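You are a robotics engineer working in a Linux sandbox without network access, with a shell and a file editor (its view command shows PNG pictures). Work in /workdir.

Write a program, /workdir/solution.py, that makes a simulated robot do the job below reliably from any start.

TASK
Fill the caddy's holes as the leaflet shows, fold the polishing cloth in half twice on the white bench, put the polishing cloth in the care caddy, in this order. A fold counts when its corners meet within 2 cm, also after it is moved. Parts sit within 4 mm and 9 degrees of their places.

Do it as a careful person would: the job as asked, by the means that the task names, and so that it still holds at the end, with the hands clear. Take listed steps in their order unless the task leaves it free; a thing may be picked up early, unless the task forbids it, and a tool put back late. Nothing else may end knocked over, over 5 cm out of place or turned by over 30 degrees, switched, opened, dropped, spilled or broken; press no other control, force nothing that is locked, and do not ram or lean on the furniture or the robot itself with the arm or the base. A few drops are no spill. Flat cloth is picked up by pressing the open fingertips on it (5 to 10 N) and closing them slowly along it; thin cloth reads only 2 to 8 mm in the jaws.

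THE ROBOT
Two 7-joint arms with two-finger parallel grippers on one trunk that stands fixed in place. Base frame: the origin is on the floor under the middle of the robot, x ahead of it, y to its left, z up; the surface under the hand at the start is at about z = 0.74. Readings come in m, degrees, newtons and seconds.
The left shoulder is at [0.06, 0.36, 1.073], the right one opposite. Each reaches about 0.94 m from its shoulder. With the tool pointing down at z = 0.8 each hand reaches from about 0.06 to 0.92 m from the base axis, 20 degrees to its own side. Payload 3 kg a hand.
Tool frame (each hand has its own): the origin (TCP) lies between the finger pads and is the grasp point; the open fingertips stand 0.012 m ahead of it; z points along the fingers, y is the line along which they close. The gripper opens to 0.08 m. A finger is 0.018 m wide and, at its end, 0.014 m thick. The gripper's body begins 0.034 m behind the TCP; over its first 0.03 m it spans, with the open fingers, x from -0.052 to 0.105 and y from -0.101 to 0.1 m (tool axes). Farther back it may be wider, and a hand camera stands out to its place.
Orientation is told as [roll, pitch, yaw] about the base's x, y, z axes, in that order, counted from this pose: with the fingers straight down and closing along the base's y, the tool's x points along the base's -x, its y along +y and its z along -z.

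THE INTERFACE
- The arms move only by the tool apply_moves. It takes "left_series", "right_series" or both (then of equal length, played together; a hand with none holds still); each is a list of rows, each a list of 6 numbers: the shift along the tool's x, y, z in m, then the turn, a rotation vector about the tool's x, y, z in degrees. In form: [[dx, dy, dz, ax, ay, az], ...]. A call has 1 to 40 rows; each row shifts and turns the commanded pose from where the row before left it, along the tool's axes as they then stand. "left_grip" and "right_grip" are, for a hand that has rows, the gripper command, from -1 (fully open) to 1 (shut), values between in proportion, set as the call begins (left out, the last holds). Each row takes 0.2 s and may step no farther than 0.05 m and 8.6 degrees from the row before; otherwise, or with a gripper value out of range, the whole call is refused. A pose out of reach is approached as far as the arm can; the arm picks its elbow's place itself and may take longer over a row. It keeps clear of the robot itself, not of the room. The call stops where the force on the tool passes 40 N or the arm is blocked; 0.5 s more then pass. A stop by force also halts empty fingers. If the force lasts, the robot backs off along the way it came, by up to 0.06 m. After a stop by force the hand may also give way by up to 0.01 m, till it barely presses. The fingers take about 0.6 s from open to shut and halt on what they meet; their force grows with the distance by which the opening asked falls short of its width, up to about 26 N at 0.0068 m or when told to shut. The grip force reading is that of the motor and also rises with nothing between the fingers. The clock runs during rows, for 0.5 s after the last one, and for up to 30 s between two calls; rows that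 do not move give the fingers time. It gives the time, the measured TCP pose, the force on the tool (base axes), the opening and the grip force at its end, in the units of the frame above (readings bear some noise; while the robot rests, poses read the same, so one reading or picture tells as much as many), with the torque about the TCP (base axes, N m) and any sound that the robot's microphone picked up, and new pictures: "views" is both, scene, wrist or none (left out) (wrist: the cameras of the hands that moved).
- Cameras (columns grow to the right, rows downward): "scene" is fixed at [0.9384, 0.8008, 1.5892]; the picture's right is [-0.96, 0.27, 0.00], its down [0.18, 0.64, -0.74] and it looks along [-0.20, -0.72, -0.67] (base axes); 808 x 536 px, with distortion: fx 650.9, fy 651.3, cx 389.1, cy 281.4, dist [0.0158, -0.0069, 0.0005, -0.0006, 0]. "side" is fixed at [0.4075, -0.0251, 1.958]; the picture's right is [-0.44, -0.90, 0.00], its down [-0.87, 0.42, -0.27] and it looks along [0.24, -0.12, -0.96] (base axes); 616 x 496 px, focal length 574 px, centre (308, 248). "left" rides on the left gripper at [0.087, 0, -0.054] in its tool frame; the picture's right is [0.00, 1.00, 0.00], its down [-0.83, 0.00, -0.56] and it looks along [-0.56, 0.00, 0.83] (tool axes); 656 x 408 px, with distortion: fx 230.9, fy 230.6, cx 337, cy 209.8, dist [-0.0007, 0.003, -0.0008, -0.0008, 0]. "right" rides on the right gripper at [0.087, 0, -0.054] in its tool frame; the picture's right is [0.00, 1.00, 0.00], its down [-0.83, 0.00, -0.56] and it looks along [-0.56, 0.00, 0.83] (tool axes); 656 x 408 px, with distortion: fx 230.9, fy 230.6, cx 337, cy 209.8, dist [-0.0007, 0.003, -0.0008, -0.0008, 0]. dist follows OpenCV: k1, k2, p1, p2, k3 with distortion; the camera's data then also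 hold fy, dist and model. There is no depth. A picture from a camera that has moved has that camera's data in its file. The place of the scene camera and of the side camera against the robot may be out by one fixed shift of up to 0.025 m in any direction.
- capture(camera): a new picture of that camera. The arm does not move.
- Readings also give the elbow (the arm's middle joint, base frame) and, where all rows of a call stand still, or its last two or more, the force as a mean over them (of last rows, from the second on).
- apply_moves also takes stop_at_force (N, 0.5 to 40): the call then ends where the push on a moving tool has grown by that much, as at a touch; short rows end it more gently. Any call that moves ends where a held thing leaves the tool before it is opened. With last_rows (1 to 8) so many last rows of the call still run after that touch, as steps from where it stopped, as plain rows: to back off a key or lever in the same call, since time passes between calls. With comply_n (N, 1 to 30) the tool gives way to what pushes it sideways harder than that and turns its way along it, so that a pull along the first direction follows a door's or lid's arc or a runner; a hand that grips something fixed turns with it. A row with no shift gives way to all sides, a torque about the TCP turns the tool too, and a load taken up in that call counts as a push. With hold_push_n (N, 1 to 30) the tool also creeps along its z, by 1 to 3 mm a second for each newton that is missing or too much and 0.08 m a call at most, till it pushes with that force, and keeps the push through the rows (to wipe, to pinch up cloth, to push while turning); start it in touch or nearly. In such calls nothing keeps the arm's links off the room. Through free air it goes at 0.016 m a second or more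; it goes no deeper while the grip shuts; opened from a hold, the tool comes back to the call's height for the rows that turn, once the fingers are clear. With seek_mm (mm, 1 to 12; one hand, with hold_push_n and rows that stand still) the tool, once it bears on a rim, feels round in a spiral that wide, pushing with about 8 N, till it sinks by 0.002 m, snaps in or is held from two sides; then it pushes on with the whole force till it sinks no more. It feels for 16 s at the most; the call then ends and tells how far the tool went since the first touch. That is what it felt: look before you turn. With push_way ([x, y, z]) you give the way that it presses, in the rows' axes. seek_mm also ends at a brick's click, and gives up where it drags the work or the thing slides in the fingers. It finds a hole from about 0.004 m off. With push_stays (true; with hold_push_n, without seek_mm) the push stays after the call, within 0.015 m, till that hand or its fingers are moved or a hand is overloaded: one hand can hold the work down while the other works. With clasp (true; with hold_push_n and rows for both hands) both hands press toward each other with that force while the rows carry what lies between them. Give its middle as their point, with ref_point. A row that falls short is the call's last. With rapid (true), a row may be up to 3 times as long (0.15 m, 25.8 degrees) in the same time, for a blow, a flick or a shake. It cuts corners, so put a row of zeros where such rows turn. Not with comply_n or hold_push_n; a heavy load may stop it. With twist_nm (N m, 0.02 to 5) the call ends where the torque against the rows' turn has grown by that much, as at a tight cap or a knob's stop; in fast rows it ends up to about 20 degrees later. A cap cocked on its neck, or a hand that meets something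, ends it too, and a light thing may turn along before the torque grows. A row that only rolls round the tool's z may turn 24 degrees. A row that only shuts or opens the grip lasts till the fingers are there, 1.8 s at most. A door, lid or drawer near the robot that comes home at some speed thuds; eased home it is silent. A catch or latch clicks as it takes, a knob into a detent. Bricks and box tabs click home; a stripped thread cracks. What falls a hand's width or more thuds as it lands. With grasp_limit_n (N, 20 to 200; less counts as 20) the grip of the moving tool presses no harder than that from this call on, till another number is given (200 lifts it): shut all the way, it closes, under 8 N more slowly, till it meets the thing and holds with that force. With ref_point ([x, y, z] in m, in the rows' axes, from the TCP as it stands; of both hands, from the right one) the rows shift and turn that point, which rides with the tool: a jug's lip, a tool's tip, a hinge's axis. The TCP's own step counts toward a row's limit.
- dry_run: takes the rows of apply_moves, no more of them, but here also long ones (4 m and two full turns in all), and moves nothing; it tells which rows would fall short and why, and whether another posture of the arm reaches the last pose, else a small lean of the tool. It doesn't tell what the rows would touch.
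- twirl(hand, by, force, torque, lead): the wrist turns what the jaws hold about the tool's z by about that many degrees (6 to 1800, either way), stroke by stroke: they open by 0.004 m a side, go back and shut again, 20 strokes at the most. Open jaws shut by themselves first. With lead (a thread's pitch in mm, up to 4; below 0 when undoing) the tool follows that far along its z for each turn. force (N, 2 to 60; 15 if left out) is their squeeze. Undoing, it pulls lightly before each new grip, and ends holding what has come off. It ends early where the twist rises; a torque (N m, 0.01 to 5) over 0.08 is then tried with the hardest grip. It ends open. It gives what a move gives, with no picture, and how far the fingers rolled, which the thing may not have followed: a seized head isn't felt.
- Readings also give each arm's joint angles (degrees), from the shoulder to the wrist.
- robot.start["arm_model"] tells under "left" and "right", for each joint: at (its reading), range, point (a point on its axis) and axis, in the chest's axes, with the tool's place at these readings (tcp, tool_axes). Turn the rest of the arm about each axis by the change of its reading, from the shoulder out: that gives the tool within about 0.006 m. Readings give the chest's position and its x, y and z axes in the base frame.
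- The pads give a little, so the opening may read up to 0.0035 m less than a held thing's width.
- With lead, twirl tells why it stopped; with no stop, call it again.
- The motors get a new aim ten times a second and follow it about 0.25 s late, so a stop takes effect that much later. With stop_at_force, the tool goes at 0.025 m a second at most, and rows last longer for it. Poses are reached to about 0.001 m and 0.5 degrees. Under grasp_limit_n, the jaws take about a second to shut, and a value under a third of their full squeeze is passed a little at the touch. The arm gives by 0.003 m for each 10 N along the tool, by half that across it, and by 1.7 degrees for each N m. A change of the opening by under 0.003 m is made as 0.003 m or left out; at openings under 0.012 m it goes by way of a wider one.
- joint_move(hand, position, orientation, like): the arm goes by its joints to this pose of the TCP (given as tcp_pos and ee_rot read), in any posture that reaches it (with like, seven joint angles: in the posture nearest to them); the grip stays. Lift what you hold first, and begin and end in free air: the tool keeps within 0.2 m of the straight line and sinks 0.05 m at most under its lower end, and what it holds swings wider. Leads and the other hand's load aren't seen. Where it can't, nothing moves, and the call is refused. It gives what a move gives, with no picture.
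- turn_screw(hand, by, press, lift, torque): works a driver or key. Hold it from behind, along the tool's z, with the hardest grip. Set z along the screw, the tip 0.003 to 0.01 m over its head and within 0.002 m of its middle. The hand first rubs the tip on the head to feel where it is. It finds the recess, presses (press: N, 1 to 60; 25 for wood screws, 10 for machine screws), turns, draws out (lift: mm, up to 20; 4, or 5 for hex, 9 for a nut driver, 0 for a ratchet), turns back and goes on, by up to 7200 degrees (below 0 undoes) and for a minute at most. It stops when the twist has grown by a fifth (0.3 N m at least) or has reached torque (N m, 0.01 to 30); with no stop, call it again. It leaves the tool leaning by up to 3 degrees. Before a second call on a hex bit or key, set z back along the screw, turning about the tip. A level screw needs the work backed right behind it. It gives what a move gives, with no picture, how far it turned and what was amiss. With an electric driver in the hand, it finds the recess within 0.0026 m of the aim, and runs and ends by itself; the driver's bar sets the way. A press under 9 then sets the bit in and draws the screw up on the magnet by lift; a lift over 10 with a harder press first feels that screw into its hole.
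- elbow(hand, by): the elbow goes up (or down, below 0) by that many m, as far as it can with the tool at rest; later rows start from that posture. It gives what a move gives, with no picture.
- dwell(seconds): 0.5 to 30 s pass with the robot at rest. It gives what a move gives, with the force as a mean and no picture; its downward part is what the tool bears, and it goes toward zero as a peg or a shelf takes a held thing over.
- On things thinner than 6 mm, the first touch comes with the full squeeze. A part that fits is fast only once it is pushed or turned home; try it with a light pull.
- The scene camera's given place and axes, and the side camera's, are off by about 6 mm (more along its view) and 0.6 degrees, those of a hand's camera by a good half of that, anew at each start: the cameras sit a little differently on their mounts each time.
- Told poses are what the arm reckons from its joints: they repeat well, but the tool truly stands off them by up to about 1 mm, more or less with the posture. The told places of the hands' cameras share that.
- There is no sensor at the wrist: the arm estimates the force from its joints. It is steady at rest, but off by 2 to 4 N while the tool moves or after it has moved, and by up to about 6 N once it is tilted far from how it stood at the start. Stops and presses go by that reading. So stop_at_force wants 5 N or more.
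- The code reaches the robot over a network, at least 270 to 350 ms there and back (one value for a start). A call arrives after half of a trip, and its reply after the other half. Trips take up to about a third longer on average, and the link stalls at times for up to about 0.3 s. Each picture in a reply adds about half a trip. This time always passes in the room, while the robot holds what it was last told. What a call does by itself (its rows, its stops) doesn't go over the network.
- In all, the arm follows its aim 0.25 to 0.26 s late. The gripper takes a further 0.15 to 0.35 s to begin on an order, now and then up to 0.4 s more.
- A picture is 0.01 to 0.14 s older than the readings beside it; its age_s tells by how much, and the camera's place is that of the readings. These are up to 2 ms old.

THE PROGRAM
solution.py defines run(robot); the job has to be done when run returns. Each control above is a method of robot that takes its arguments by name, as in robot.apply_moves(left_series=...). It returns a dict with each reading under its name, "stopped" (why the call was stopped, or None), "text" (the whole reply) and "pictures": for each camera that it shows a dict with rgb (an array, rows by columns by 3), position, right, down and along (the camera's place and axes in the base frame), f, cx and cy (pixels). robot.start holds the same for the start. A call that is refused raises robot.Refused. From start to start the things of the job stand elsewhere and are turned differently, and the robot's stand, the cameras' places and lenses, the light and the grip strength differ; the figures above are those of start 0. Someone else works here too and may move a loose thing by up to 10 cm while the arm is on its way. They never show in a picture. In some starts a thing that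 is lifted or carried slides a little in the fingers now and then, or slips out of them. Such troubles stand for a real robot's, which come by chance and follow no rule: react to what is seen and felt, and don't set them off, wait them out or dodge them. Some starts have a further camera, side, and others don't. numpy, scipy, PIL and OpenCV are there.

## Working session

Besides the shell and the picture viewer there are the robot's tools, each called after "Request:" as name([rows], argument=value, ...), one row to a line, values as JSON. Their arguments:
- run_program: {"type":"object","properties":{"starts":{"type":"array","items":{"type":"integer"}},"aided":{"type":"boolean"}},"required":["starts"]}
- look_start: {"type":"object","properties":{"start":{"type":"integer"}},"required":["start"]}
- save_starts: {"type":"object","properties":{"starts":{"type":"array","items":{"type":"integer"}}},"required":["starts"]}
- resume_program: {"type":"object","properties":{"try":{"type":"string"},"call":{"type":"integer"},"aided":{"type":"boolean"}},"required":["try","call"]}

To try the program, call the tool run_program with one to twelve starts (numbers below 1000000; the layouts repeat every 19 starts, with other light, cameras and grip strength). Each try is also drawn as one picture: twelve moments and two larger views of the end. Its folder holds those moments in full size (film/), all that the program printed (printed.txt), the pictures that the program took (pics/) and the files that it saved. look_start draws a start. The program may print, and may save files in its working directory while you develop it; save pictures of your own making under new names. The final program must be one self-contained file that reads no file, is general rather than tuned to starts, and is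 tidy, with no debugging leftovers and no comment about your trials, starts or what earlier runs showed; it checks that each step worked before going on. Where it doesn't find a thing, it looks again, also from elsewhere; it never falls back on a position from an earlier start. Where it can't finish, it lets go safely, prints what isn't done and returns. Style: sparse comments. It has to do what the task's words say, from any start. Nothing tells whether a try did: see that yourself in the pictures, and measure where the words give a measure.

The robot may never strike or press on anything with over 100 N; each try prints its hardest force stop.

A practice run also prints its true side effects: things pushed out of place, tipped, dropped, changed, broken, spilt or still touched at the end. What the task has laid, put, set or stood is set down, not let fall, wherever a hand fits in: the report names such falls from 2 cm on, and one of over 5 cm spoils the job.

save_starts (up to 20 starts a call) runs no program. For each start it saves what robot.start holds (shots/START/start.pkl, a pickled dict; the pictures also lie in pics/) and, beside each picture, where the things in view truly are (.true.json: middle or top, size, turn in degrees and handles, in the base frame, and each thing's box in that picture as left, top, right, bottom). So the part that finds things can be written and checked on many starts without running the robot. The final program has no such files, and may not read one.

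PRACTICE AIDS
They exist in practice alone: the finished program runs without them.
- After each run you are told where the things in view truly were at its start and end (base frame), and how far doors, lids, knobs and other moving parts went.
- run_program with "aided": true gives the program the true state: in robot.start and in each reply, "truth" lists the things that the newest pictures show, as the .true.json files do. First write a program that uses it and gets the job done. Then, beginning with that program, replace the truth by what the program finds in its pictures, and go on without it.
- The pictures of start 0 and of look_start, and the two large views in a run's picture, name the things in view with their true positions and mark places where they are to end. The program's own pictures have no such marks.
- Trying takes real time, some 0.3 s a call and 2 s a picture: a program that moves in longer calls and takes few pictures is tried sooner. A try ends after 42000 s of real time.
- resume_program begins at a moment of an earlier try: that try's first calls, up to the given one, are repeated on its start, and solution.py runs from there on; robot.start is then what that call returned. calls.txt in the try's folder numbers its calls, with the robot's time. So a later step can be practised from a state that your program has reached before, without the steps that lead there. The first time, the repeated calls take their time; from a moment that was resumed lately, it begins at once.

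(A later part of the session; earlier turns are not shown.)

```bash
cd /workdir; cat dev/cl2.py; cat dev/e13.py; cat dev/rep.sh; cat dev/geo.py; cat dev/lay.py
```

```text
def hands(hs,c,phi,half,lean=0,roll=0):
    s=dirv(phi); o={}
    for h in hs:
        out=s if h=='left' else -s; ln=lean[h] if isinstance(lean,dict) else lean
        o[h]=(c+out*half,about(s,roll)@about(np.cross(Z,out),ln)@ori(phi-180 if h=='left' else phi))
    return o
def fold1(b,v,yc,bias=0.0035,W=0.04,p1=0):
    C=b.corners(); xe=b.T['white benchT']['top'][0]-0.36
    d=unit(at(C[3]+C[2]-C[0]-C[1],0)); phi=ang(d)+90; d1=dirv(p1+90); cs=np.array([xe-v+0.151,yc,0]); G=cs-d1*0.072
    c=C.mean(0)+d*bias
    if not grab(b,H,c,phi,0.131,W,7): return
    hoist(b,H,c,phi,0.131,0,0.16,G-d1*0.02,p1); slay2(b,H,G,d1,p1,0.131,0,0.05,0.151-W/2)
    rep(b,'fold1',d1); return xe
def tips(hs,x,z,y,half,rho,W=0,lean=4):
    r=np.radians(rho); n=np.array([np.cos(r),0,np.sin(r)]); zt=np.array([np.sin(r),0,-np.cos(r)])
    return hands(hs,np.array([x,y,0.7415+z])+n*W/2-0.012*zt,90,half,lean,-rho)
def seq(b,P,**k): return b.via({h:[p[h] for p in P] for h in P[0]},**k)
def edge(b,hs,xe,y,half,rho,W,deep=0.017,lean=4):
    T=lambda u,z,w=W,hf=half:tips(hs,xe+u,z,y,hf,rho,w,lean)
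    slew(b,T(-0.06,0.12,hf=half+0.02*(len(hs)>1)),grip=W,views='wrist')
    seq(b,[T(-0.06,0.04),T(-0.06,-deep)],step=0.025,views='wrist',tag='low')
    seq(b,[T(-0.016,-deep),T(-0.006,-deep+0.007),T(-0.006,0.001)],step=0.006,views='wrist',tag='scoop')
    k=int(np.ceil((W-0.026)/0.015))
    for w in np.linspace(W,0.026,k+1)[1:]: seq(b,[T(-0.005,0.001,w)],step=0.004,grip=w,tag='part')
    b.still(hs,1,grip=0.013,views='wrist'); b.still(hs,3,grip=0,views='wrist',tag='shut')
    L('# held',[round(b.r[h+'_grip_width']*1000,1) for h in hs],mm(b.corners()))
    return min(b.r[h+'_grip_width'] for h in hs)>0.0006
LN=10
def fold2(b,xe,V):
    C=b.corners(); L('## fold1 over',mm(xe-C[1:3,0])); half=0.056; y=C[1:3,1].max()+0.011+half
    T=lambda x,z,y,r:tips(H,x,z,y,half,r,0,LN)
    if not edge(b,H,xe,y,half,V['rho'],V['W'],V['deep'],LN): return
    ins=xe-C[1:3,0].mean()+0.008
    seq(b,[T(xe+u,z,y,r) for u,z,r in [(0.008,0.03,V['rho']),(0.004,0.07,V['rho']*.6),(0,0.11,V['rho']*.3),(0,0.145,0),(0.03,0.145,0),(0.06,0.14,0)]],step=0.025,views='both',tag='lift')
    C=b.corners(); L('## fold2 up',mm(C-[xe,y,.741])); E=C[[0,3],0].mean()-ins; y2=C[[0,3],1].mean()+0.011+half
    way=[(-0.09,0.125),(-0.065,0.105),(-0.042,0.08),(-0.024,0.055),(-0.011,0.03),(-0.003,0.014),(0,0.007)]
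    seq(b,[T(E+u,z,y2,0) for u,z in way],step=0.02,views='wrist',tag='arc'); L('# laid',mm(b.corners()))
    b.still(H,3,grip=0.05 if not V['sw'] else 0.03,views='wrist')
    if V['sw']: seq(b,[T(E+0.05,0.008,y2,0)],step=0.01)
    b.up(H,0.08,step=0.02,views='wrist'); b.up(H,0.1,views='both')
    rep(b,'fold2',dirv(0)); return True
def move(b,V):
    C=b.corners(); d=dirv(180)
    if max(np.linalg.norm(a-c) for a in C for c in C)>0.045: return
    b.go({'left':(np.array([0.5,0.55,1.0]),ori(-45))})
    s=dirv(90); K=at(C.mean(0),0)+d*0.144+s*0.075; T=V['T']; p3=90
    c=K+d*(0.008-T/2)
    slew(b,{'right':(at(c,0.88),ori(p3))},grip=T,views='wrist')
    b.pinch({'right':(c,ori(p3))},{'right':T},3,6); L('# held',[b.r['right_grip_width']*1000])
    n=0.146-(T-0.008)/2-0.01
    hoist(b,['right'],c,p3,0,0,n+0.05,c-d*(n+.04),p3); rep(b,'hung',-d)
    slay2(b,['right'],c-d*(n+0.03),d,p3,0,0,0.06,n); rep(b,'moved',-d)
def part(b):
    pl,pr=b.pose('left')[0],b.pose('right')[0]
    b.via({'left':[(pl+[0,0.03,0.02],ori(-170)),(pl+[0,0.08,0.02],ori(-130)),(pl+[-.1,0.1,0.02],ori(-90))],'right':[(pr+[0,-0.12,0],ori(10)),(pr+[0,-0.2,0],ori(50)),(pr+[0,-0.22,0],ori(90))]},views='both')
def run(robot):
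    b=B(robot); V=dict(rho=30,W=.055,sw=0,T=.06,deep=.017); L(V)
    xe=b.T['white benchT']['top'][0]-0.36
    part(b)
    if fold2(b,xe,V): move(b,V)
for d in $(ls -d runs/$1_start* | sort -t t -k3 -n); do echo "== ${d#*start} $(head -1 $d/log.txt)"; grep -E "^## (fold|moved)|^# held|^# bottom|^!!" $d/log.txt | sed -e 's/^# held \(\[[^]]*\]\).*/held \1/' -e "s/'centre': \[[^]]*\], //" | cut -c1-${2:-200}; done
import numpy as np, cv2, pickle
from scipy.spatial.transform import Rotation as Rot
from scipy.optimize import least_squares
class Cam:
    def __init__(s,p):
        s.rgb=p['rgb']; s.c=np.array(p['position'],float)
        M=np.stack([p['right'],p['down'],p['along']],1).astype(float)
        u,_,v=np.linalg.svd(M); s.R=u@v
        s.K=np.array([[p['f'],0,p['cx']],[0,p.get('fy',p['f']),p['cy']],[0,0,1.]]); s.d=np.array(p.get('dist',[0]*5),float)
    def proj(s,P):
        q=(np.asarray(P,float)-s.c)@s.R; x=q[...,0]/q[...,2]; y=q[...,1]/q[...,2]
        k1,k2,p1,p2,k3=s.d; r2=x*x+y*y; k=1+k1*r2+k2*r2**2+k3*r2**3
        return np.stack([s.K[0,0]*(x*k+2*p1*x*y+p2*(r2+2*x*x))+s.K[0,2],s.K[1,1]*(y*k+p1*(r2+2*y*y)+2*p2*x*y)+s.K[1,2]],-1)
    def ray(s,uv):
        n=cv2.undistortPoints(np.asarray(uv,float).reshape(-1,1,2),s.K,s.d)[:,0]
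        return np.c_[n,np.ones(len(n))]@s.R.T
    def hit(s,uv,z):
        r=s.ray(uv); return s.c+r*((z-s.c[2])/r[:,2:])
    def rect(s,O,U,V,nu,nv):
        a,b=np.meshgrid(np.arange(nu),np.arange(nv))
        uv=s.proj(O+a[...,None]*U+b[...,None]*V).astype(np.float32)
        return cv2.remap(s.rgb,uv[...,0],uv[...,1],cv2.INTER_CUBIC)
import json,glob,numpy as np
def truth(s):
    o={}
    for f in sorted(glob.glob(f'/workdir/shots/{s}/pics/*.true.json')):
        T=json.load(open(f)); T=T if isinstance(T,list) else T['things']
        for t in T: o[t['name']+('T' if 'top' in t else '')]=t
    return o
if __name__=='__main__':
  for s in range(19):
    T=truth(s); P=lambda n:np.array(T[n].get('centre',T[n].get('top')))
    ymax=max(P(n)[1] for n in T if any(k in n for k in('bottle','crayon','brush','touch')))
    lf=[n for n in T if 'leaf' in n][0]
    print(s,'x0 %.2f by %.2f'%(P('white benchT')[0]-.33,P('white benchT')[1]),'cloth',P('polishing cloth')[:2].round(2),'holder',P('marker holder')[:2].round(2),round(T['marker holder'].get('yaw',0)),'caddy',P('care caddy')[:2].round(2),round(T['care caddy'].get('yaw',0)),'leaf',P(lf)[:2].round(2),round(T[lf].get('yaw',0)),'partsy %.2f'%ymax)
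```

View /workdir/start0/pics/000_scene.png

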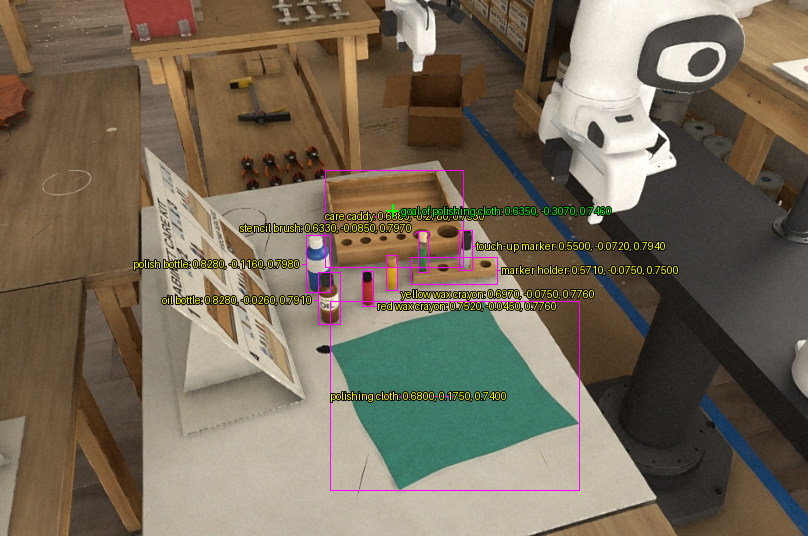

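```bash
cd /workdir; python3 -c "
import pickle,pprint
s=pickle.load(open('shots/0/start.pkl','rb'))
pprint.pprint(s['arm_model'],width=200)
print([k for k in s])
"; cat shots/0/pics/000_scene.true.json | python3 -c "
import json,sys
T=json.load(sys.stdin); T=T if isinstance(T,list) else T['things']
for t in T: print(t)"; ls runs/014_start6 runs/014_start6/film runs/015*; cat runs/014_start6/calls.txt | head -30
```

```text
{'left': {'at': [15.93, -11.5, 5.78, 129.47, 1.3, 62.0, 20.98],
          'axis': [[0.0, 0.0, -1.0], [0.2745, 0.9616, 0.0], [0.1917, -0.0547, -0.9799], [0.3681, 0.9296, 0.0201], [-0.8242, 0.3162, 0.4699], [0.3582, 0.9336, 0.0], [0.0004, -0.0002, 1.0]],
          'point': [[0.06, 0.36, 0.0], [0.06, 0.36, 0.0], [-0.0006, 0.3773, 0.3097], [0.0745, 0.3472, 0.326], [0.4265, 0.2102, 0.2184], [0.4265, 0.2102, 0.2184], [0.5086, 0.1787, 0.1114]],
          'range': [[-164.0, 164.0], [-99.0, 99.0], [-164.0, 164.0], [6.0, 174.0], [-164.0, 164.0], [-33.0, 179.0], [-209.0, 119.0]],
          'slides': [False, False, False, False, False, False, False],
          'tcp': [0.5085, 0.1787, 0.0114],
          'tool_axes': [[-1.0, 0.0001, 0.0004], [0.0001, 1.0, 0.0002], [-0.0004, 0.0002, -1.0]]},
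 'right': {'at': [-0.96, -5.16, 0.36, 125.24, 0.03, 59.91, -0.61],
           'axis': [[0.0, 0.0, 1.0], [0.0167, 0.9999, 0.0], [-0.09, 0.0015, 0.9959], [0.0104, 0.9999, -0.0006], [0.8653, -0.0093, -0.5012], [0.0107, 0.9999, -0.0001], [0.0001, -0.0001, -1.0]],
           'point': [[0.06, -0.36, 0.0], [0.06, -0.36, 0.0], [0.0316, -0.3595, 0.3147], [0.1137, -0.3604, 0.3221], [0.4873, -0.3643, 0.2011], [0.4873, -0.3643, 0.2011], [0.5753, -0.3653, 0.0941]],
           'range': [[-164.0, 164.0], [-99.0, 99.0], [-164.0, 164.0], [6.0, 174.0], [-164.0, 164.0], [-33.0, 179.0], [-209.0, 119.0]],
           'slides': [False, False, False, False, False, False, False],
           'tcp': [0.5753, -0.3653, -0.0059],
           'tool_axes': [[-1.0, 0.0, -0.0001], [0.0, 1.0, -0.0001], [0.0001, -0.0001, -1.0]]}}
['stopped', 'text', 'clock', 'left_tcp_pos', 'left_ee_rot', 'left_contact_force', 'left_moment', 'left_grip_width', 'left_grip_force', 'left_joint angles', 'left_elbow', 'right_tcp_pos', 'right_ee_rot', 'right_contact_force', 'right_moment', 'right_grip_width', 'right_grip_force', 'right_joint angles', 'right_elbow', 'chest position', 'chest axes', 'pictures', 'arm_model']
{'name': 'care caddy', 'centre': [0.638, -0.278, 0.758], 'size': [0.26, 0.27, 0.036], 'yaw': -7.0, 'tilt': 0, 'foot_top_z': [0.74, 0.776], 'box': [325, 170, 463, 267]}
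{'name': 'polish bottle', 'centre': [0.828, -0.116, 0.798], 'size': [0.042, 0.042, 0.117], 'yaw': 39.0, 'tilt': 0, 'foot_top_z': [0.74, 0.857], 'box': [306, 235, 330, 292]}
{'name': 'oil bottle', 'centre': [0.828, -0.026, 0.791], 'size': [0.034, 0.034, 0.102], 'yaw': 158.0, 'tilt': 0, 'foot_top_z': [0.74, 0.842], 'box': [318, 272, 340, 324]}
{'name': 'yellow wax crayon', 'centre': [0.697, -0.075, 0.776], 'size': [0.02, 0.02, 0.072], 'yaw': 56.0, 'tilt': 0, 'foot_top_z': [0.74, 0.812], 'box': [386, 255, 397, 290]}
{'name': 'touch-up marker', 'centre': [0.55, -0.072, 0.794], 'size': [0.019, 0.019, 0.096], 'yaw': -99.0, 'tilt': 0, 'foot_top_z': [0.746, 0.842], 'box': [459, 230, 472, 270]}
{'name': 'red wax crayon', 'centre': [0.752, -0.045, 0.776], 'size': [0.02, 0.02, 0.072], 'yaw': -83.0, 'tilt': 0, 'foot_top_z': [0.74, 0.812], 'box': [362, 271, 373, 306]}
{'name': 'stencil brush', 'centre': [0.633, -0.085, 0.797], 'size': [0.016, 0.016, 0.102], 'yaw': -99.0, 'tilt': 0, 'foot_top_z': [0.746, 0.848], 'box': [418, 231, 428, 272]}
{'name': 'polishing cloth', 'centre': [0.68, 0.175, 0.74], 'corners': [[0.845, 0.044, 0.741], [0.807, 0.343, 0.741], [0.505, 0.311, 0.741], [0.543, 0.012, 0.741]], 'top_z': 0.743, 'own_corners': [[0.505, 0.311, 0.741], [0.543, 0.012, 0.741], [0.845, 0.044, 0.741], [0.807, 0.343, 0.741]], 'lies_open': 1.0, 'box': [330, 301, 579, 490]}
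{'name': 'white bench', 'top': [0.81, -0.015, 0.74], 'size': [0.9, 0.66], 'yaw': -90.0}
{'name': 'care caddy', 'top': [0.635, -0.307, 0.746], 'size': [0.248, 0.199], 'yaw': -7.0}
{'name': 'marker holder', 'centre': [0.571, -0.075, 0.75], 'size': [0.036, 0.164, 0.02], 'yaw': -99.0, 'tilt': 0, 'foot_top_z': [0.74, 0.76], 'box': [411, 257, 497, 284]}
runs/014_start6:
calls.txt
film
film.png
log.txt
pics
printed.txt
solution.py

runs/014_start6/film:
00_0s.png
01_6s.png
02_16s.png
03_24s.png
04_30s.png
05_34s.png
06_46s.png
07_51s.png
08_56s.png
09_62s.png
10_63s.png
11_64s.png

runs/015_start6:
calls.txt
film
film.png
log.txt
pics
printed.txt
solution.py
1 3.2 s apply_moves
2 4.8 s apply_moves
3 6.3 s apply_moves
4 7.8 s apply_moves
5 10.2 s apply_moves
6 16.1 s apply_moves
7 18.5 s apply_moves
8 24.1 s apply_moves
9 27.1 s apply_moves
10 30.0 s apply_moves
11 31.9 s apply_moves
12 33.9 s apply_moves
13 39.2 s apply_moves
14 41.8 s apply_moves
15 45.6 s apply_moves
16 47.7 s apply_moves
17 49.4 s apply_moves
18 50.9 s apply_moves
19 53.1 s apply_moves
20 56.2 s apply_moves
21 57.8 s apply_moves
22 60.4 s apply_moves
23 61.8 s apply_moves
24 63.2 s apply_moves
```

```bash
cd /workdir; cut -c1-220 runs/015_start6/log.txt; echo; sed -n '20,80p' runs/014_start6/log.txt | cut -c1-200
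```

```text
{'rho': 30, 'W': 0.055, 'sw': 0, 'T': 0.06, 'deep': 0.017}
 l [0.5684, 0.2326, 0.9612] [0.0, 0.3, -90.1] F [1.9, 0.8, 0.5] w 0.0498 38.4  14 J [-6, 5, 20, 130, -3, 45, -74]
 r [0.4077, -0.0881, 0.9405] [0.1, -0.3, 90.1] F [-1.1, 0.8, -1.8] w 0.0499 38.4  14 J [27, -6, 11, 147, 2, 39, -54]
## fold1 over [7, 11]
 l [0.3585, 0.1447, 0.8869] [30.5, -9.0, -94.9] F [2.5, 1.4, 0.3] w 0.0548 41.9  11 J [12, -1, 41, 174, 40, -26, -80]
 r [0.3577, -0.0057, 0.8861] [-30.3, -8.7, 94.8] F [2.0, 0.7, -1.2] w 0.0549 41.9  11 J [31, 4, 14, 148, -93, 14, 42]
low l [0.3575, 0.1315, 0.8355] [30.0, -8.3, -94.8] F [1.7, 0.8, -0.2] w 0.0548 44.5  8 J [98, 21, -52, 172, 0, -32, -40]
low r [0.3573, 0.0072, 0.8245] [-30.4, -8.3, 95.3] F [2.6, -0.6, -0.5] w 0.0549 44.5  8 J [32, 16, 15, 141, -109, 19, 58]
!! short low None
scoop l [0.3649, 0.1289, 0.8249] [29.7, -8.0, -94.6] F [1.6, 0.2, 0.8] w 0.0548 46.5  7 J [92, 23, -47, 170, -1, -33, -40]
scoop r [0.3685, 0.009, 0.8073] [-30.4, -8.3, 95.3] F [0.8, -0.4, -0.4] w 0.0549 46.5  7 J [32, 20, 15, 139, -112, 20, 60]
!! short scoop None
part l [0.3677, 0.1281, 0.8216] [29.3, -7.7, -94.6] F [2.6, 0.9, 0.4] w 0.0408 48.7  7 J [89, 23, -44, 170, 1, -33, -42]
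part r [0.3725, 0.0091, 0.8021] [-30.4, -8.3, 95.3] F [0.8, -0.4, -0.7] w 0.0409 48.7  7 J [32, 22, 15, 138, -114, 20, 61]
!! short part None
part l [0.3699, 0.1275, 0.8197] [29.3, -7.7, -94.6] F [2.2, 0.5, 0.1] w 0.0259 50.5  7 J [88, 24, -43, 169, 0, -33, -41]
part r [0.3758, 0.0097, 0.798] [-30.4, -8.3, 95.3] F [0.2, 0.9, -1.9] w 0.0259 50.5  7 J [31, 22, 15, 137, -114, 20, 61]
!! short part None
 l [0.3698, 0.1274, 0.8197] [29.3, -7.7, -94.6] F [2.0, 0.7, 0.2] w 0.0128 52.0  6 J [88, 24, -43, 169, 0, -33, -41]
 r [0.3756, 0.0098, 0.7976] [-30.1, -8.6, 95.3] F [0.7, 1.0, -2.4] w 0.0129 52.0  6 J [31, 23, 15, 137, -115, 19, 62]
shut l [0.3699, 0.1274, 0.8197] [29.3, -7.7, -94.6] F [2.3, 0.7, 0.3] w 0.0 54.1  6 J [88, 24, -43, 169, 0, -33, -41]
shut r [0.3756, 0.0098, 0.7976] [-30.1, -8.6, 95.2] F [0.7, 1.1, -2.2] w 0.0 54.1  6 J [31, 23, 15, 137, -115, 19, 62]
# held [0.0, 0.0] [[695, 1, 741], [393, 2, 735], [389, -5, 736], [690, 2, 742]]

lay l [0.6686, 0.1326, 0.7614] [0.1, 0.1, 179.8] F [0.5, -1.2, 0.6] w 0.0019 27.1  37
lay r [0.4072, 0.132, 0.7614] [-0.3, -0.1, -0.3] F [0.8, -0.1, -0.1] w 0.0019 27.1  37
# laid [[695, 1, 741], [393, 2, 735], [388, -5, 737], [690, 2, 742]]
 l [0.6687, 0.1323, 0.7614] [0.1, 0.1, -180.0] F [0.1, -1.1, 0.0] w 0.0498 30.0  20
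 r [0.4073, 0.1319, 0.7616] [-0.3, -0.1, -0.2] F [0.5, 0.2, -0.1] w 0.0499 30.0  20
 l [0.6683, 0.1329, 0.841] [0.1, 0.1, -180.0] F [1.3, -0.2, -1.8] w 0.0498 31.9  8
 r [0.4071, 0.1324, 0.841] [-0.3, -0.1, -0.3] F [-1.2, 2.0, 1.0] w 0.0499 31.9  8
 l [0.6683, 0.1322, 0.9417] [0.1, 0.1, -180.0] F [1.3, -0.1, -0.2] w 0.0498 33.9  7
 r [0.4079, 0.1326, 0.9416] [-0.3, -0.1, -0.2] F [0.4, 1.6, -2.2] w 0.0499 33.9  7
## fold1 [[0, 0, 0], [1, 302, -6], [-6, 306, -5], [1, 5, 1]] {'centre': [0.537, 0.071, 0.741], 'top_z': 0.754, 'lies_open': 0.54}
## fold1 over [7, 11]
 l [0.3581, 0.146, 0.8856] [30.0, -3.3, -92.2] F [3.7, 0.2, 1.0] w 0.0548 39.2  17
 r [0.3568, -0.0076, 0.8848] [-29.9, -3.4, 92.1] F [2.0, 1.3, -1.3] w 0.0549 39.2  17
low l [0.3585, 0.1241, 0.7483] [30.0, -3.8, -91.9] F [2.2, 1.6, 1.4] w 0.0548 41.8  9
low r [0.3587, 0.0137, 0.7487] [-30.2, -3.7, 91.9] F [2.2, 0.9, -1.0] w 0.0549 41.8  9
scoop l [0.4118, 0.1253, 0.7676] [30.3, -3.3, -91.9] F [2.9, 0.6, -1.3] w 0.0548 45.6  24
scoop r [0.4123, 0.0128, 0.767] [-29.8, -3.3, 91.9] F [1.4, 0.7, -1.5] w 0.0549 45.6  24
part l [0.4072, 0.1253, 0.7629] [29.9, -3.7, -91.9] F [3.3, 0.1, -0.1] w 0.0408 47.7  20
part r [0.4064, 0.0135, 0.7634] [-30.2, -3.7, 91.9] F [2.0, 0.6, -2.1] w 0.0409 47.7  20
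part l [0.3998, 0.1246, 0.7588] [30.3, -3.3, -91.9] F [4.0, 0.5, 0.7] w 0.0259 49.4  17
part r [0.4003, 0.0121, 0.7591] [-29.8, -3.4, 92.3] F [1.8, 0.9, -2.2] w 0.0259 49.4  17
 l [0.3998, 0.1247, 0.7588] [30.2, -3.3, -91.9] F [3.8, 0.6, 0.9] w 0.0128 50.9  16
 r [0.4003, 0.0121, 0.7591] [-29.8, -3.4, 92.4] F [1.9, 1.0, -2.1] w 0.0129 50.9  16
shut l [0.4003, 0.1244, 0.7604] [30.5, -3.3, -91.9] F [4.1, 1.0, 4.3] w 0.0026 53.1  25
shut r [0.4002, 0.0121, 0.7591] [-29.8, -3.4, 92.3] F [2.0, 1.1, -1.9] w 0.0019 53.1  25
# held [2.6, 1.9] [[695, 1, 741], [404, 3, 754], [401, -3, 760], [690, 2, 742]]
lift l [0.3984, 0.125, 0.8791] [4.3, -4.0, -90.4] F [1.1, -2.2, -0.3] w 0.0021 56.2  33
lift r [0.399, 0.0138, 0.8982] [-0.2, -3.9, 89.7] F [1.2, 2.4, -1.3] w 0.0019 56.2  33
!! short lift None he tool's z of: [310.0, -10.0]|right joints allow a turn about the tool's z of: [160.0, -210.0]|chest position: [0.0002, 0.0001, 1.0731]|chest axes: [[1.0, 0.0, 0.0], [0.0, 1.0, 0.0
## fold2 up [[218, -67, 0], [-1, -65, 151], [0, -71, 158], [213, -67, 1]]
arc l [0.4075, 0.1253, 0.8768] [4.4, -4.2, -90.4] F [0.5, -3.9, 1.3] w 0.0021 57.8  18
arc r [0.4179, 0.0139, 0.8951] [-0.3, -3.9, 89.8] F [-1.3, 4.6, -1.4] w 0.0019 57.8  18
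!! short arc None 's z of: [310.0, -10.0]|right joints allow a turn about the tool's z of: [160.0, -200.0]|chest position: [0.0001, 0.0001, 1.0731]|chest axes: [[1.0, 0.0, 0.0001], [0.0, 1.0, 0.0], [-
# laid [[618, 1, 741], [418, 4, 889], [418, -2, 895], [612, 2, 742]]
 l [0.4077, 0.126, 0.8771] [4.5, -4.3, -90.3] F [1.4, -0.7, 0.5] w 0.0502 60.4  26
 r [0.4185, 0.0133, 0.8949] [-0.4, -3.9, 89.8] F [-0.4, 1.3, -1.2] w 0.0498 60.4  26
 l [0.4072, 0.1257, 0.8811] [4.5, -4.3, -90.3] F [1.6, -0.3, 0.2] w 0.0502 61.8  15
 r [0.4189, 0.0132, 0.915] [-0.3, -3.9, 89.8] F [1.3, 0.6, -1.2] w 0.0498 61.8  15
!! short  None ol's z of: [310.0, -10.0]|right joints allow a turn about the tool's z of: [60.0, -40.0]|chest position: [0.0003, 0.0001, 1.0731]|chest axes: [[1.0, 0.0, -0.0001], [0.0, 1.0, 0.0], [0.0
 l [0.4065, 0.1266, 0.8852] [4.8, -4.7, -90.3] F [0.9, -0.9, 0.2] w 0.0502 63.2  10
 r [0.4182, 0.0134, 0.9481] [-0.3, -3.9, 89.8] F [1.5, 1.0, -1.1] w 0.0498 63.2  10
!! short  None ol's z of: [310.0, -10.0]|right joints allow a turn about the tool's z of: [50.0, -20.0]|chest position: [0.0005, 0.0001, 1.0731]|chest axes: [[1.0, 0.0, -0.0002], [0.0, 1.0, 0.0], [0.0
## fold2 [[0, 0, 0], [-197, -6, -106], [-202, -12, -110], [-8, -4, 1]] {'centre': [0.464, 0.062, 0.72], 'top_z': 0.755, 'lies_open': 0.37}
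```

View /workdir/runs/014_start6/film.png

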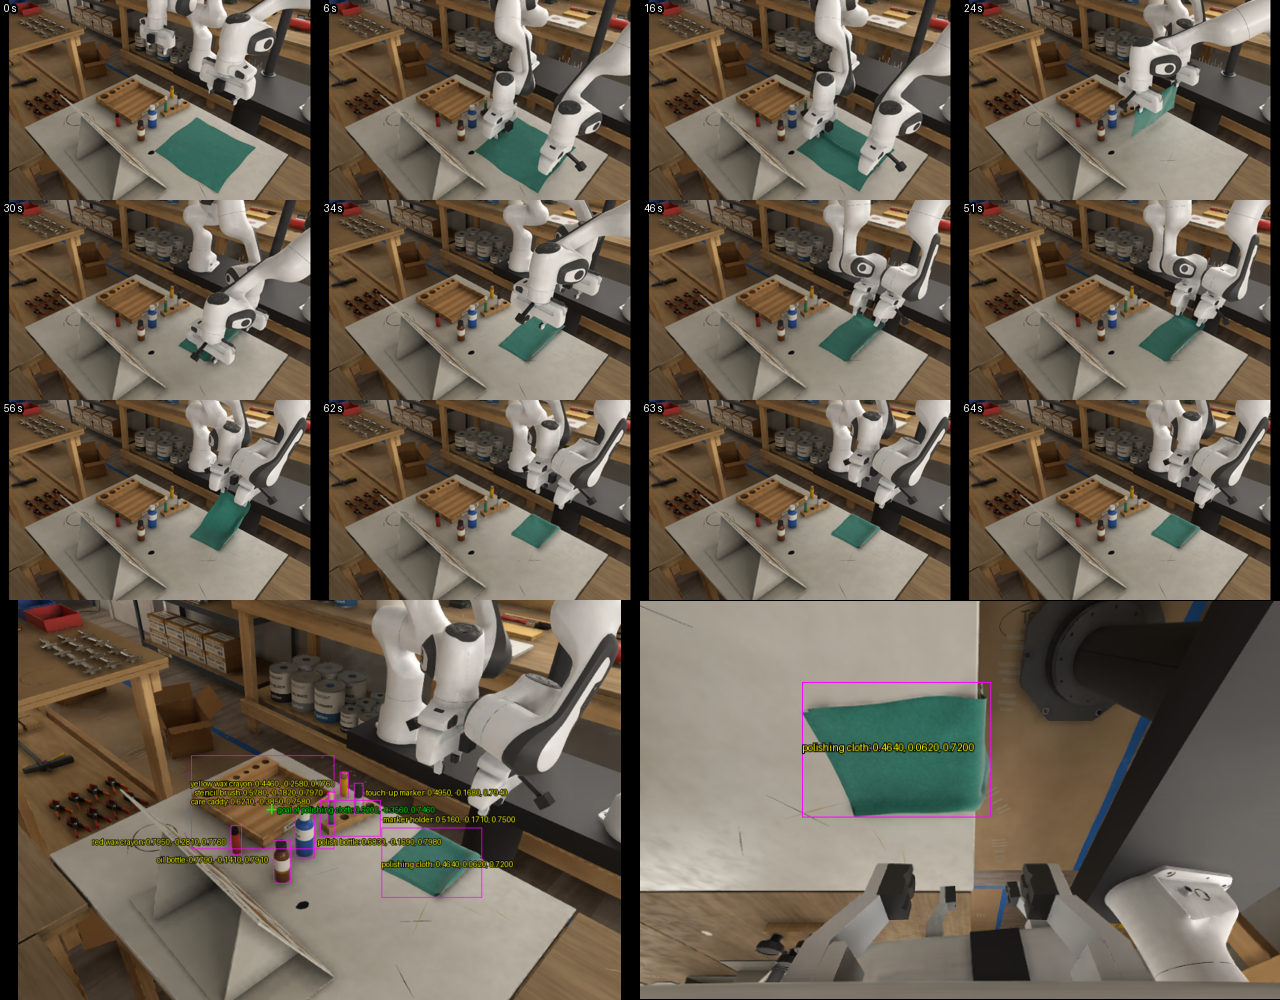

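```bash
cd /workdir; cat > dev/kin.py <<'EOF'
import numpy as np, pickle
from scipy.spatial.transform import Rotation as Rot
from scipy.optimize import least_squares
M=pickle.load(open('/workdir/shots/0/start.pkl','rb'))['arm_model']
R0=np.diag([-1.,1,-1]); Z=np.array([0,0,1.]); CH=np.array([0,0,1.073])
def fk(h,q):
    m=M[h]; R=np.eye(3); t=np.zeros(3); P=[];A=[]
    for a,p,d in zip(np.array(m['axis']),np.array(m['point']),np.radians(np.array(q)-m['at'])):
        P.append(R@p+t+CH); A.append(R@a)
        Q=Rot.from_rotvec(a/np.linalg.norm(a)*d).as_matrix(); t=R@(p-Q@p)+t; R=R@Q
    return R@m['tcp']+t+CH,R@np.array(m['tool_axes']).T,np.array(P),np.array(A)
def ik(h,p,R,q0,w=0.0003):
    lo,hi=np.array(M[h]['range']).T; home=np.array([0,0,0,125,0,60,0.]); wt=np.array([.3,0,1,0,1,0,0])
    def f(q):
        a,B,_,_=fk(h,q); return np.r_[(a-p)*10,Rot.from_matrix(B@R.T).as_rotvec()*2,(q-home)*wt*w]
    q=least_squares(f,np.clip(q0,lo+1,hi-1),bounds=(lo,hi)).x
    return q,np.linalg.norm(fk(h,q)[0]-p)
def ori(yaw=0,lean=0,roll=0): return Rot.from_euler('xyz',[roll,-lean,yaw],degrees=True).as_matrix()@R0
def about(ax,deg): return Rot.from_rotvec(np.array(ax)/np.linalg.norm(ax)*np.radians(deg)).as_matrix()
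def dirv(a): return np.array([np.cos(np.radians(a)),np.sin(np.radians(a)),0])
def segd(a,b,c,d):
    u=np.linspace(0,1,15)[:,None]; return np.linalg.norm((a+(b-a)*u)[:,None]-(c+(d-c)*u)[None],axis=2).min()
def caps(h,q):
    p,R,P,A=fk(h,q); z=R[:,2]
    return {'up':(P[0],P[2],.07),'fore':(P[3],P[4],.065),'w6':(P[4],p-z*.207,.05),'w7':(p-z*.25,p-z*.11,.046)}
def gap(ql,qr):
    a,b=caps('left',ql),caps('right',qr)
    return min((round(segd(*a[i][:2],*b[j][:2])-a[i][2]-b[j][2],3),i,j) for i in a for j in b)
if __name__=='__main__':
    np.set_printoptions(precision=3,suppress=True,linewidth=200)
    print(fk('left',[98,21,-52,172,0,-32,-40])[0],fk('right',[32,16,15,141,-109,19,58])[0],gap([98,21,-52,172,0,-32,-40],[32,16,15,141,-109,19,58]),gap([88,24,-43,169,0,-33,-41],[31,23,15,137,-115,19,62]))
    for al in (-20,-35):
      for xe,y in [(.3,.05),(.35,.05),(.35,.2),(.4,.2),(.5,.05),(.5,.2)]:
        d=dirv(al); s=dirv(al+90); A=np.array([xe-.02,y,.75]); out=[]
        ql,qr=np.array([0,0,0,125,0,60,-60.]),np.array([40,0,0,125,0,60,-60.])
        for nm,pr,Rr,pl,Rl in [('lay',A+d*.28+s*.145,ori(al+180),A+d*.02+s*.145,ori(al)),
            ('scoop',A-d*.01,about(s,-30)@ori(al+90),A+d*.025+s*.135,ori(al-90)),
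            ('top',A+d*.1+Z*.15+s*.008,ori(al+90),A+d*.1+s*.135+Z*.15,ori(al-90)),
            ('land',A+d*.24+s*.008,ori(al+90),A+d*.24+s*.135,ori(al-90))]:
            ql,e1=ik('left',pl,Rl,ql); qr,e2=ik('right',pr,Rr,qr)
            print(al,xe,y,nm,ql.round().astype(int),qr.round().astype(int),round(e1+e2,3),gap(ql,qr))
EOF
python3 dev/kin.py
```

```text
[0.361 0.131 0.836] [0.366 0.008 0.83 ] (np.float64(0.068), 'w7', 'w7') (np.float64(0.065), 'w7', 'w7')
-20 0.3 0.05 lay [ 32  19   0 163   0  -2  12] [  39   53    1   88   -1   40 -119] 0.0 (np.float64(0.114), 'w6', 'fore')
-20 0.3 0.05 scoop [ 33  20   0 161  -1  -1 -76] [117  40 -43 140 -14  15  24] 0.0 (np.float64(0.052), 'fore', 'w6')
-20 0.3 0.05 top [ 29  -3   3 152   0  31 -79] [ 46   7   4 138  -1  35 -19] 0.0 (np.float64(0.027), 'w6', 'w6')
-20 0.3 0.05 land [ 27  36   1 123  -1  22 -81] [ 36  36   1 122  -2  22 -32] 0.0 (np.float64(0.027), 'w6', 'w6')
-20 0.35 0.05 lay [ 28  22   0 155  -1   3   9] [  37   59    1   74   -1   46 -122] 0.0 (np.float64(0.108), 'w6', 'fore')
-20 0.35 0.05 scoop [ 29  22   0 154  -1   4 -80] [111  42 -43 137 -11  13  17] 0.0 (np.float64(0.047), 'fore', 'w6')
-20 0.35 0.05 top [ 26   3   2 144   0  33 -82] [ 43  12   3 131  -1  37 -23] 0.0 (np.float64(0.027), 'w6', 'w6')
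-20 0.35 0.05 land [ 25  40   1 113  -1  27 -83] [ 33  40   1 113  -1  27 -35] 0.0 (np.float64(0.027), 'w6', 'w6')
-20 0.35 0.2 lay [  5  19   0 163   0  -2 -15] [  46   85    0   27    0   63 -114] 0.021 (np.float64(0.123), 'w6', 'fore')
-20 0.35 0.2 scoop [   7   20    0  162    0   -2 -103] [ 92  47 -23 106 -24  34  26] 0.0 (np.float64(0.015), 'fore', 'w6')
-20 0.35 0.2 top [   9   -4    1  153    0   31 -101] [ 53  29   3 105  -2  47 -13] 0.0 (np.float64(0.025), 'fore', 'w6')
-20 0.35 0.2 land [ 12  35   0 124  -1  21 -98] [ 43  52   1  88  -2  39 -25] 0.0 (np.float64(0.026), 'w6', 'w6')
-20 0.4 0.2 lay [  4  22   0 154   0   4 -15] [  43   86    0   27    0   58 -116] 0.042 (np.float64(0.123), 'w6', 'fore')
-20 0.4 0.2 scoop [   6   22    0  154    0    4 -104] [ 88  50 -24 103 -22  33  21] 0.0 (np.float64(0.014), 'fore', 'w6')
-20 0.4 0.2 top [   8    3    1  144    0   33 -102] [ 50  33   3  97  -2  50 -17] 0.0 (np.float64(0.024), 'fore', 'w6')
-20 0.4 0.2 land [ 11  40   0 113   0  27 -99] [ 41  59   1  76  -1  45 -28] 0.0 (np.float64(0.026), 'w6', 'w6')
-20 0.5 0.05 lay [ 20  32   1 130  -1  18   1] [  32   85    0   27    0   59 -128] 0.035 (np.float64(0.089), 'w6', 'fore')
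-20 0.5 0.05 scoop [ 21  32   1 129  -1  18 -88] [ 89  48 -38 122 -12  12   3] 0.0 (np.float64(0.035), 'fore', 'w6')
-20 0.5 0.05 top [ 20  22   1 116  -1  42 -88] [ 35  28   2 106  -1  46 -33] 0.0 (np.float64(0.027), 'w6', 'w6')
-20 0.5 0.05 land [ 21  60   1  73  -1  47 -89] [ 27  58   1  77  -1  45 -42] 0.0 (np.float64(0.027), 'w6', 'w6')
-20 0.5 0.2 lay [  3  29   0 136   0  14 -16] [  39   86    0   27    0   48 -121] 0.094 (np.float64(0.125), 'w6', 'w6')
-20 0.5 0.2 scoop [   5   29    0  136    0   15 -105] [ 78  55 -23  92 -20  34  11] 0.0 (np.float64(0.012), 'fore', 'w6')
-20 0.5 0.2 top [   6   17    0  124    0   39 -103] [ 45  46   2  76  -1  59 -23] 0.0 (np.float64(0.022), 'fore', 'w6')
-20 0.5 0.2 land [   9   53    0   87    0   40 -100] [ 37  85   0  27   0  67 -33] 0.006 (np.float64(0.03), 'fore', 'w6')
-35 0.3 0.05 lay [ 32  21   0 156  -1   2  -2] [  34   45    1  102   -1   33 -109] 0.0 (np.float64(0.13), 'w6', 'fore')
-35 0.3 0.05 scoop [ 34  22   0 155  -1   3 -90] [ 96  33 -25 134 -31  30  47] 0.0 (np.float64(0.031), 'fore', 'w6')
-35 0.3 0.05 top [ 31   2   3 145   0  33 -91] [ 45   4   4 143  -1  33  -5] 0.0 (np.float64(0.027), 'w6', 'w6')
-35 0.3 0.05 land [ 33  40   1 114  -2  26 -90] [ 32  31   1 133  -2  16 -20] 0.0 (np.float64(0.027), 'w6', 'w6')
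-35 0.35 0.05 lay [ 28  24   0 149  -1   7  -5] [  31   51    1   90   -1   38 -112] 0.0 (np.float64(0.126), 'w6', 'fore')
-35 0.35 0.05 scoop [ 29  24   0 148  -1   8 -94] [ 94  36 -29 131 -28  27  40] 0.0 (np.float64(0.026), 'fore', 'w6')
-35 0.35 0.05 top [ 28   8   2 137  -1  35 -94] [ 42   9   4 136  -1  35  -9] 0.0 (np.float64(0.027), 'w6', 'w6')
-35 0.35 0.05 land [ 31  45   1 104  -1  32 -92] [ 30  34   1 125  -1  21 -23] 0.0 (np.float64(0.027), 'w6', 'w6')
-35 0.35 0.2 lay [  8  21   0 157   0   2 -27] [  41   71    1   53   -1   57 -103] 0.0 (np.float64(0.14), 'w6', 'fore')
-35 0.35 0.2 scoop [  10   21    0  157    0    2 -115] [ 86  48 -17 100 -22  46  36] 0.0 (np.float64(0.002), 'fore', 'w6')
-35 0.35 0.2 top [  13    0    1  148    0   32 -111] [ 52  25   3 111  -2  44   1] 0.0 (np.float64(0.011), 'fore', 'w6')
-35 0.35 0.2 land [  18   37    1  119   -1   24 -105] [ 41  44   1 105  -2  31 -12] 0.0 (np.float64(0.019), 'fore', 'w6')
-35 0.4 0.2 lay [  7  24   0 149   0   7 -28] [  39   85    0   27    0   66 -106] 0.011 (np.float64(0.138), 'w6', 'fore')
-35 0.4 0.2 scoop [   8   24    0  149    0    7 -116] [ 82  51 -18  95 -22  45  32] 0.0 (np.float64(0.002), 'fore', 'w6')
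-35 0.4 0.2 top [  12    7    1  139    0   34 -112] [ 49  29   3 104  -2  47  -2] 0.0 (np.float64(0.009), 'fore', 'w6')
-35 0.4 0.2 land [  17   42    1  108   -1   29 -107] [ 38  49   1  95  -2  36 -15] 0.0 (np.float64(0.017), 'fore', 'w6')
-35 0.5 0.05 lay [ 21  35   1 123  -1  22 -13] [  27   85    0   27    0   65 -118] 0.012 (np.float64(0.114), 'w6', 'fore')
-35 0.5 0.05 scoop [  22   36    1  122   -1   22 -102] [ 80  45 -30 116 -22  26  22] 0.0 (np.float64(0.013), 'fore', 'w7')
-35 0.5 0.05 top [  23   27    1  108   -1   45 -101] [ 33  25   2 111  -1  44 -19] 0.0 (np.float64(0.025), 'w6', 'w6')
-35 0.5 0.05 land [ 26  68   1  58  -1  54 -99] [ 24  50   1  93  -1  37 -30] 0.0 (np.float64(0.025), 'w6', 'w6')
-35 0.5 0.2 lay [  6  32   0 130   0  18 -29] [  35   86    0   27    0   54 -110] 0.059 (np.float64(0.145), 'w6', 'w6')
-35 0.5 0.2 scoop [   7   32    0  130    0   18 -118] [ 74  58 -18  83 -20  47  23] 0.0 (np.float64(-0.004), 'fore', 'w7')
-35 0.5 0.2 top [  10   20    1  119    0   41 -114] [44 41  2 84 -2 55 -9] 0.0 (np.float64(0.006), 'fore', 'w6')
-35 0.5 0.2 land [  15   56    0   81   -1   43 -110] [ 34  63   1  66  -1  50 -20] 0.0 (np.float64(0.013), 'fore', 'w6')
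```

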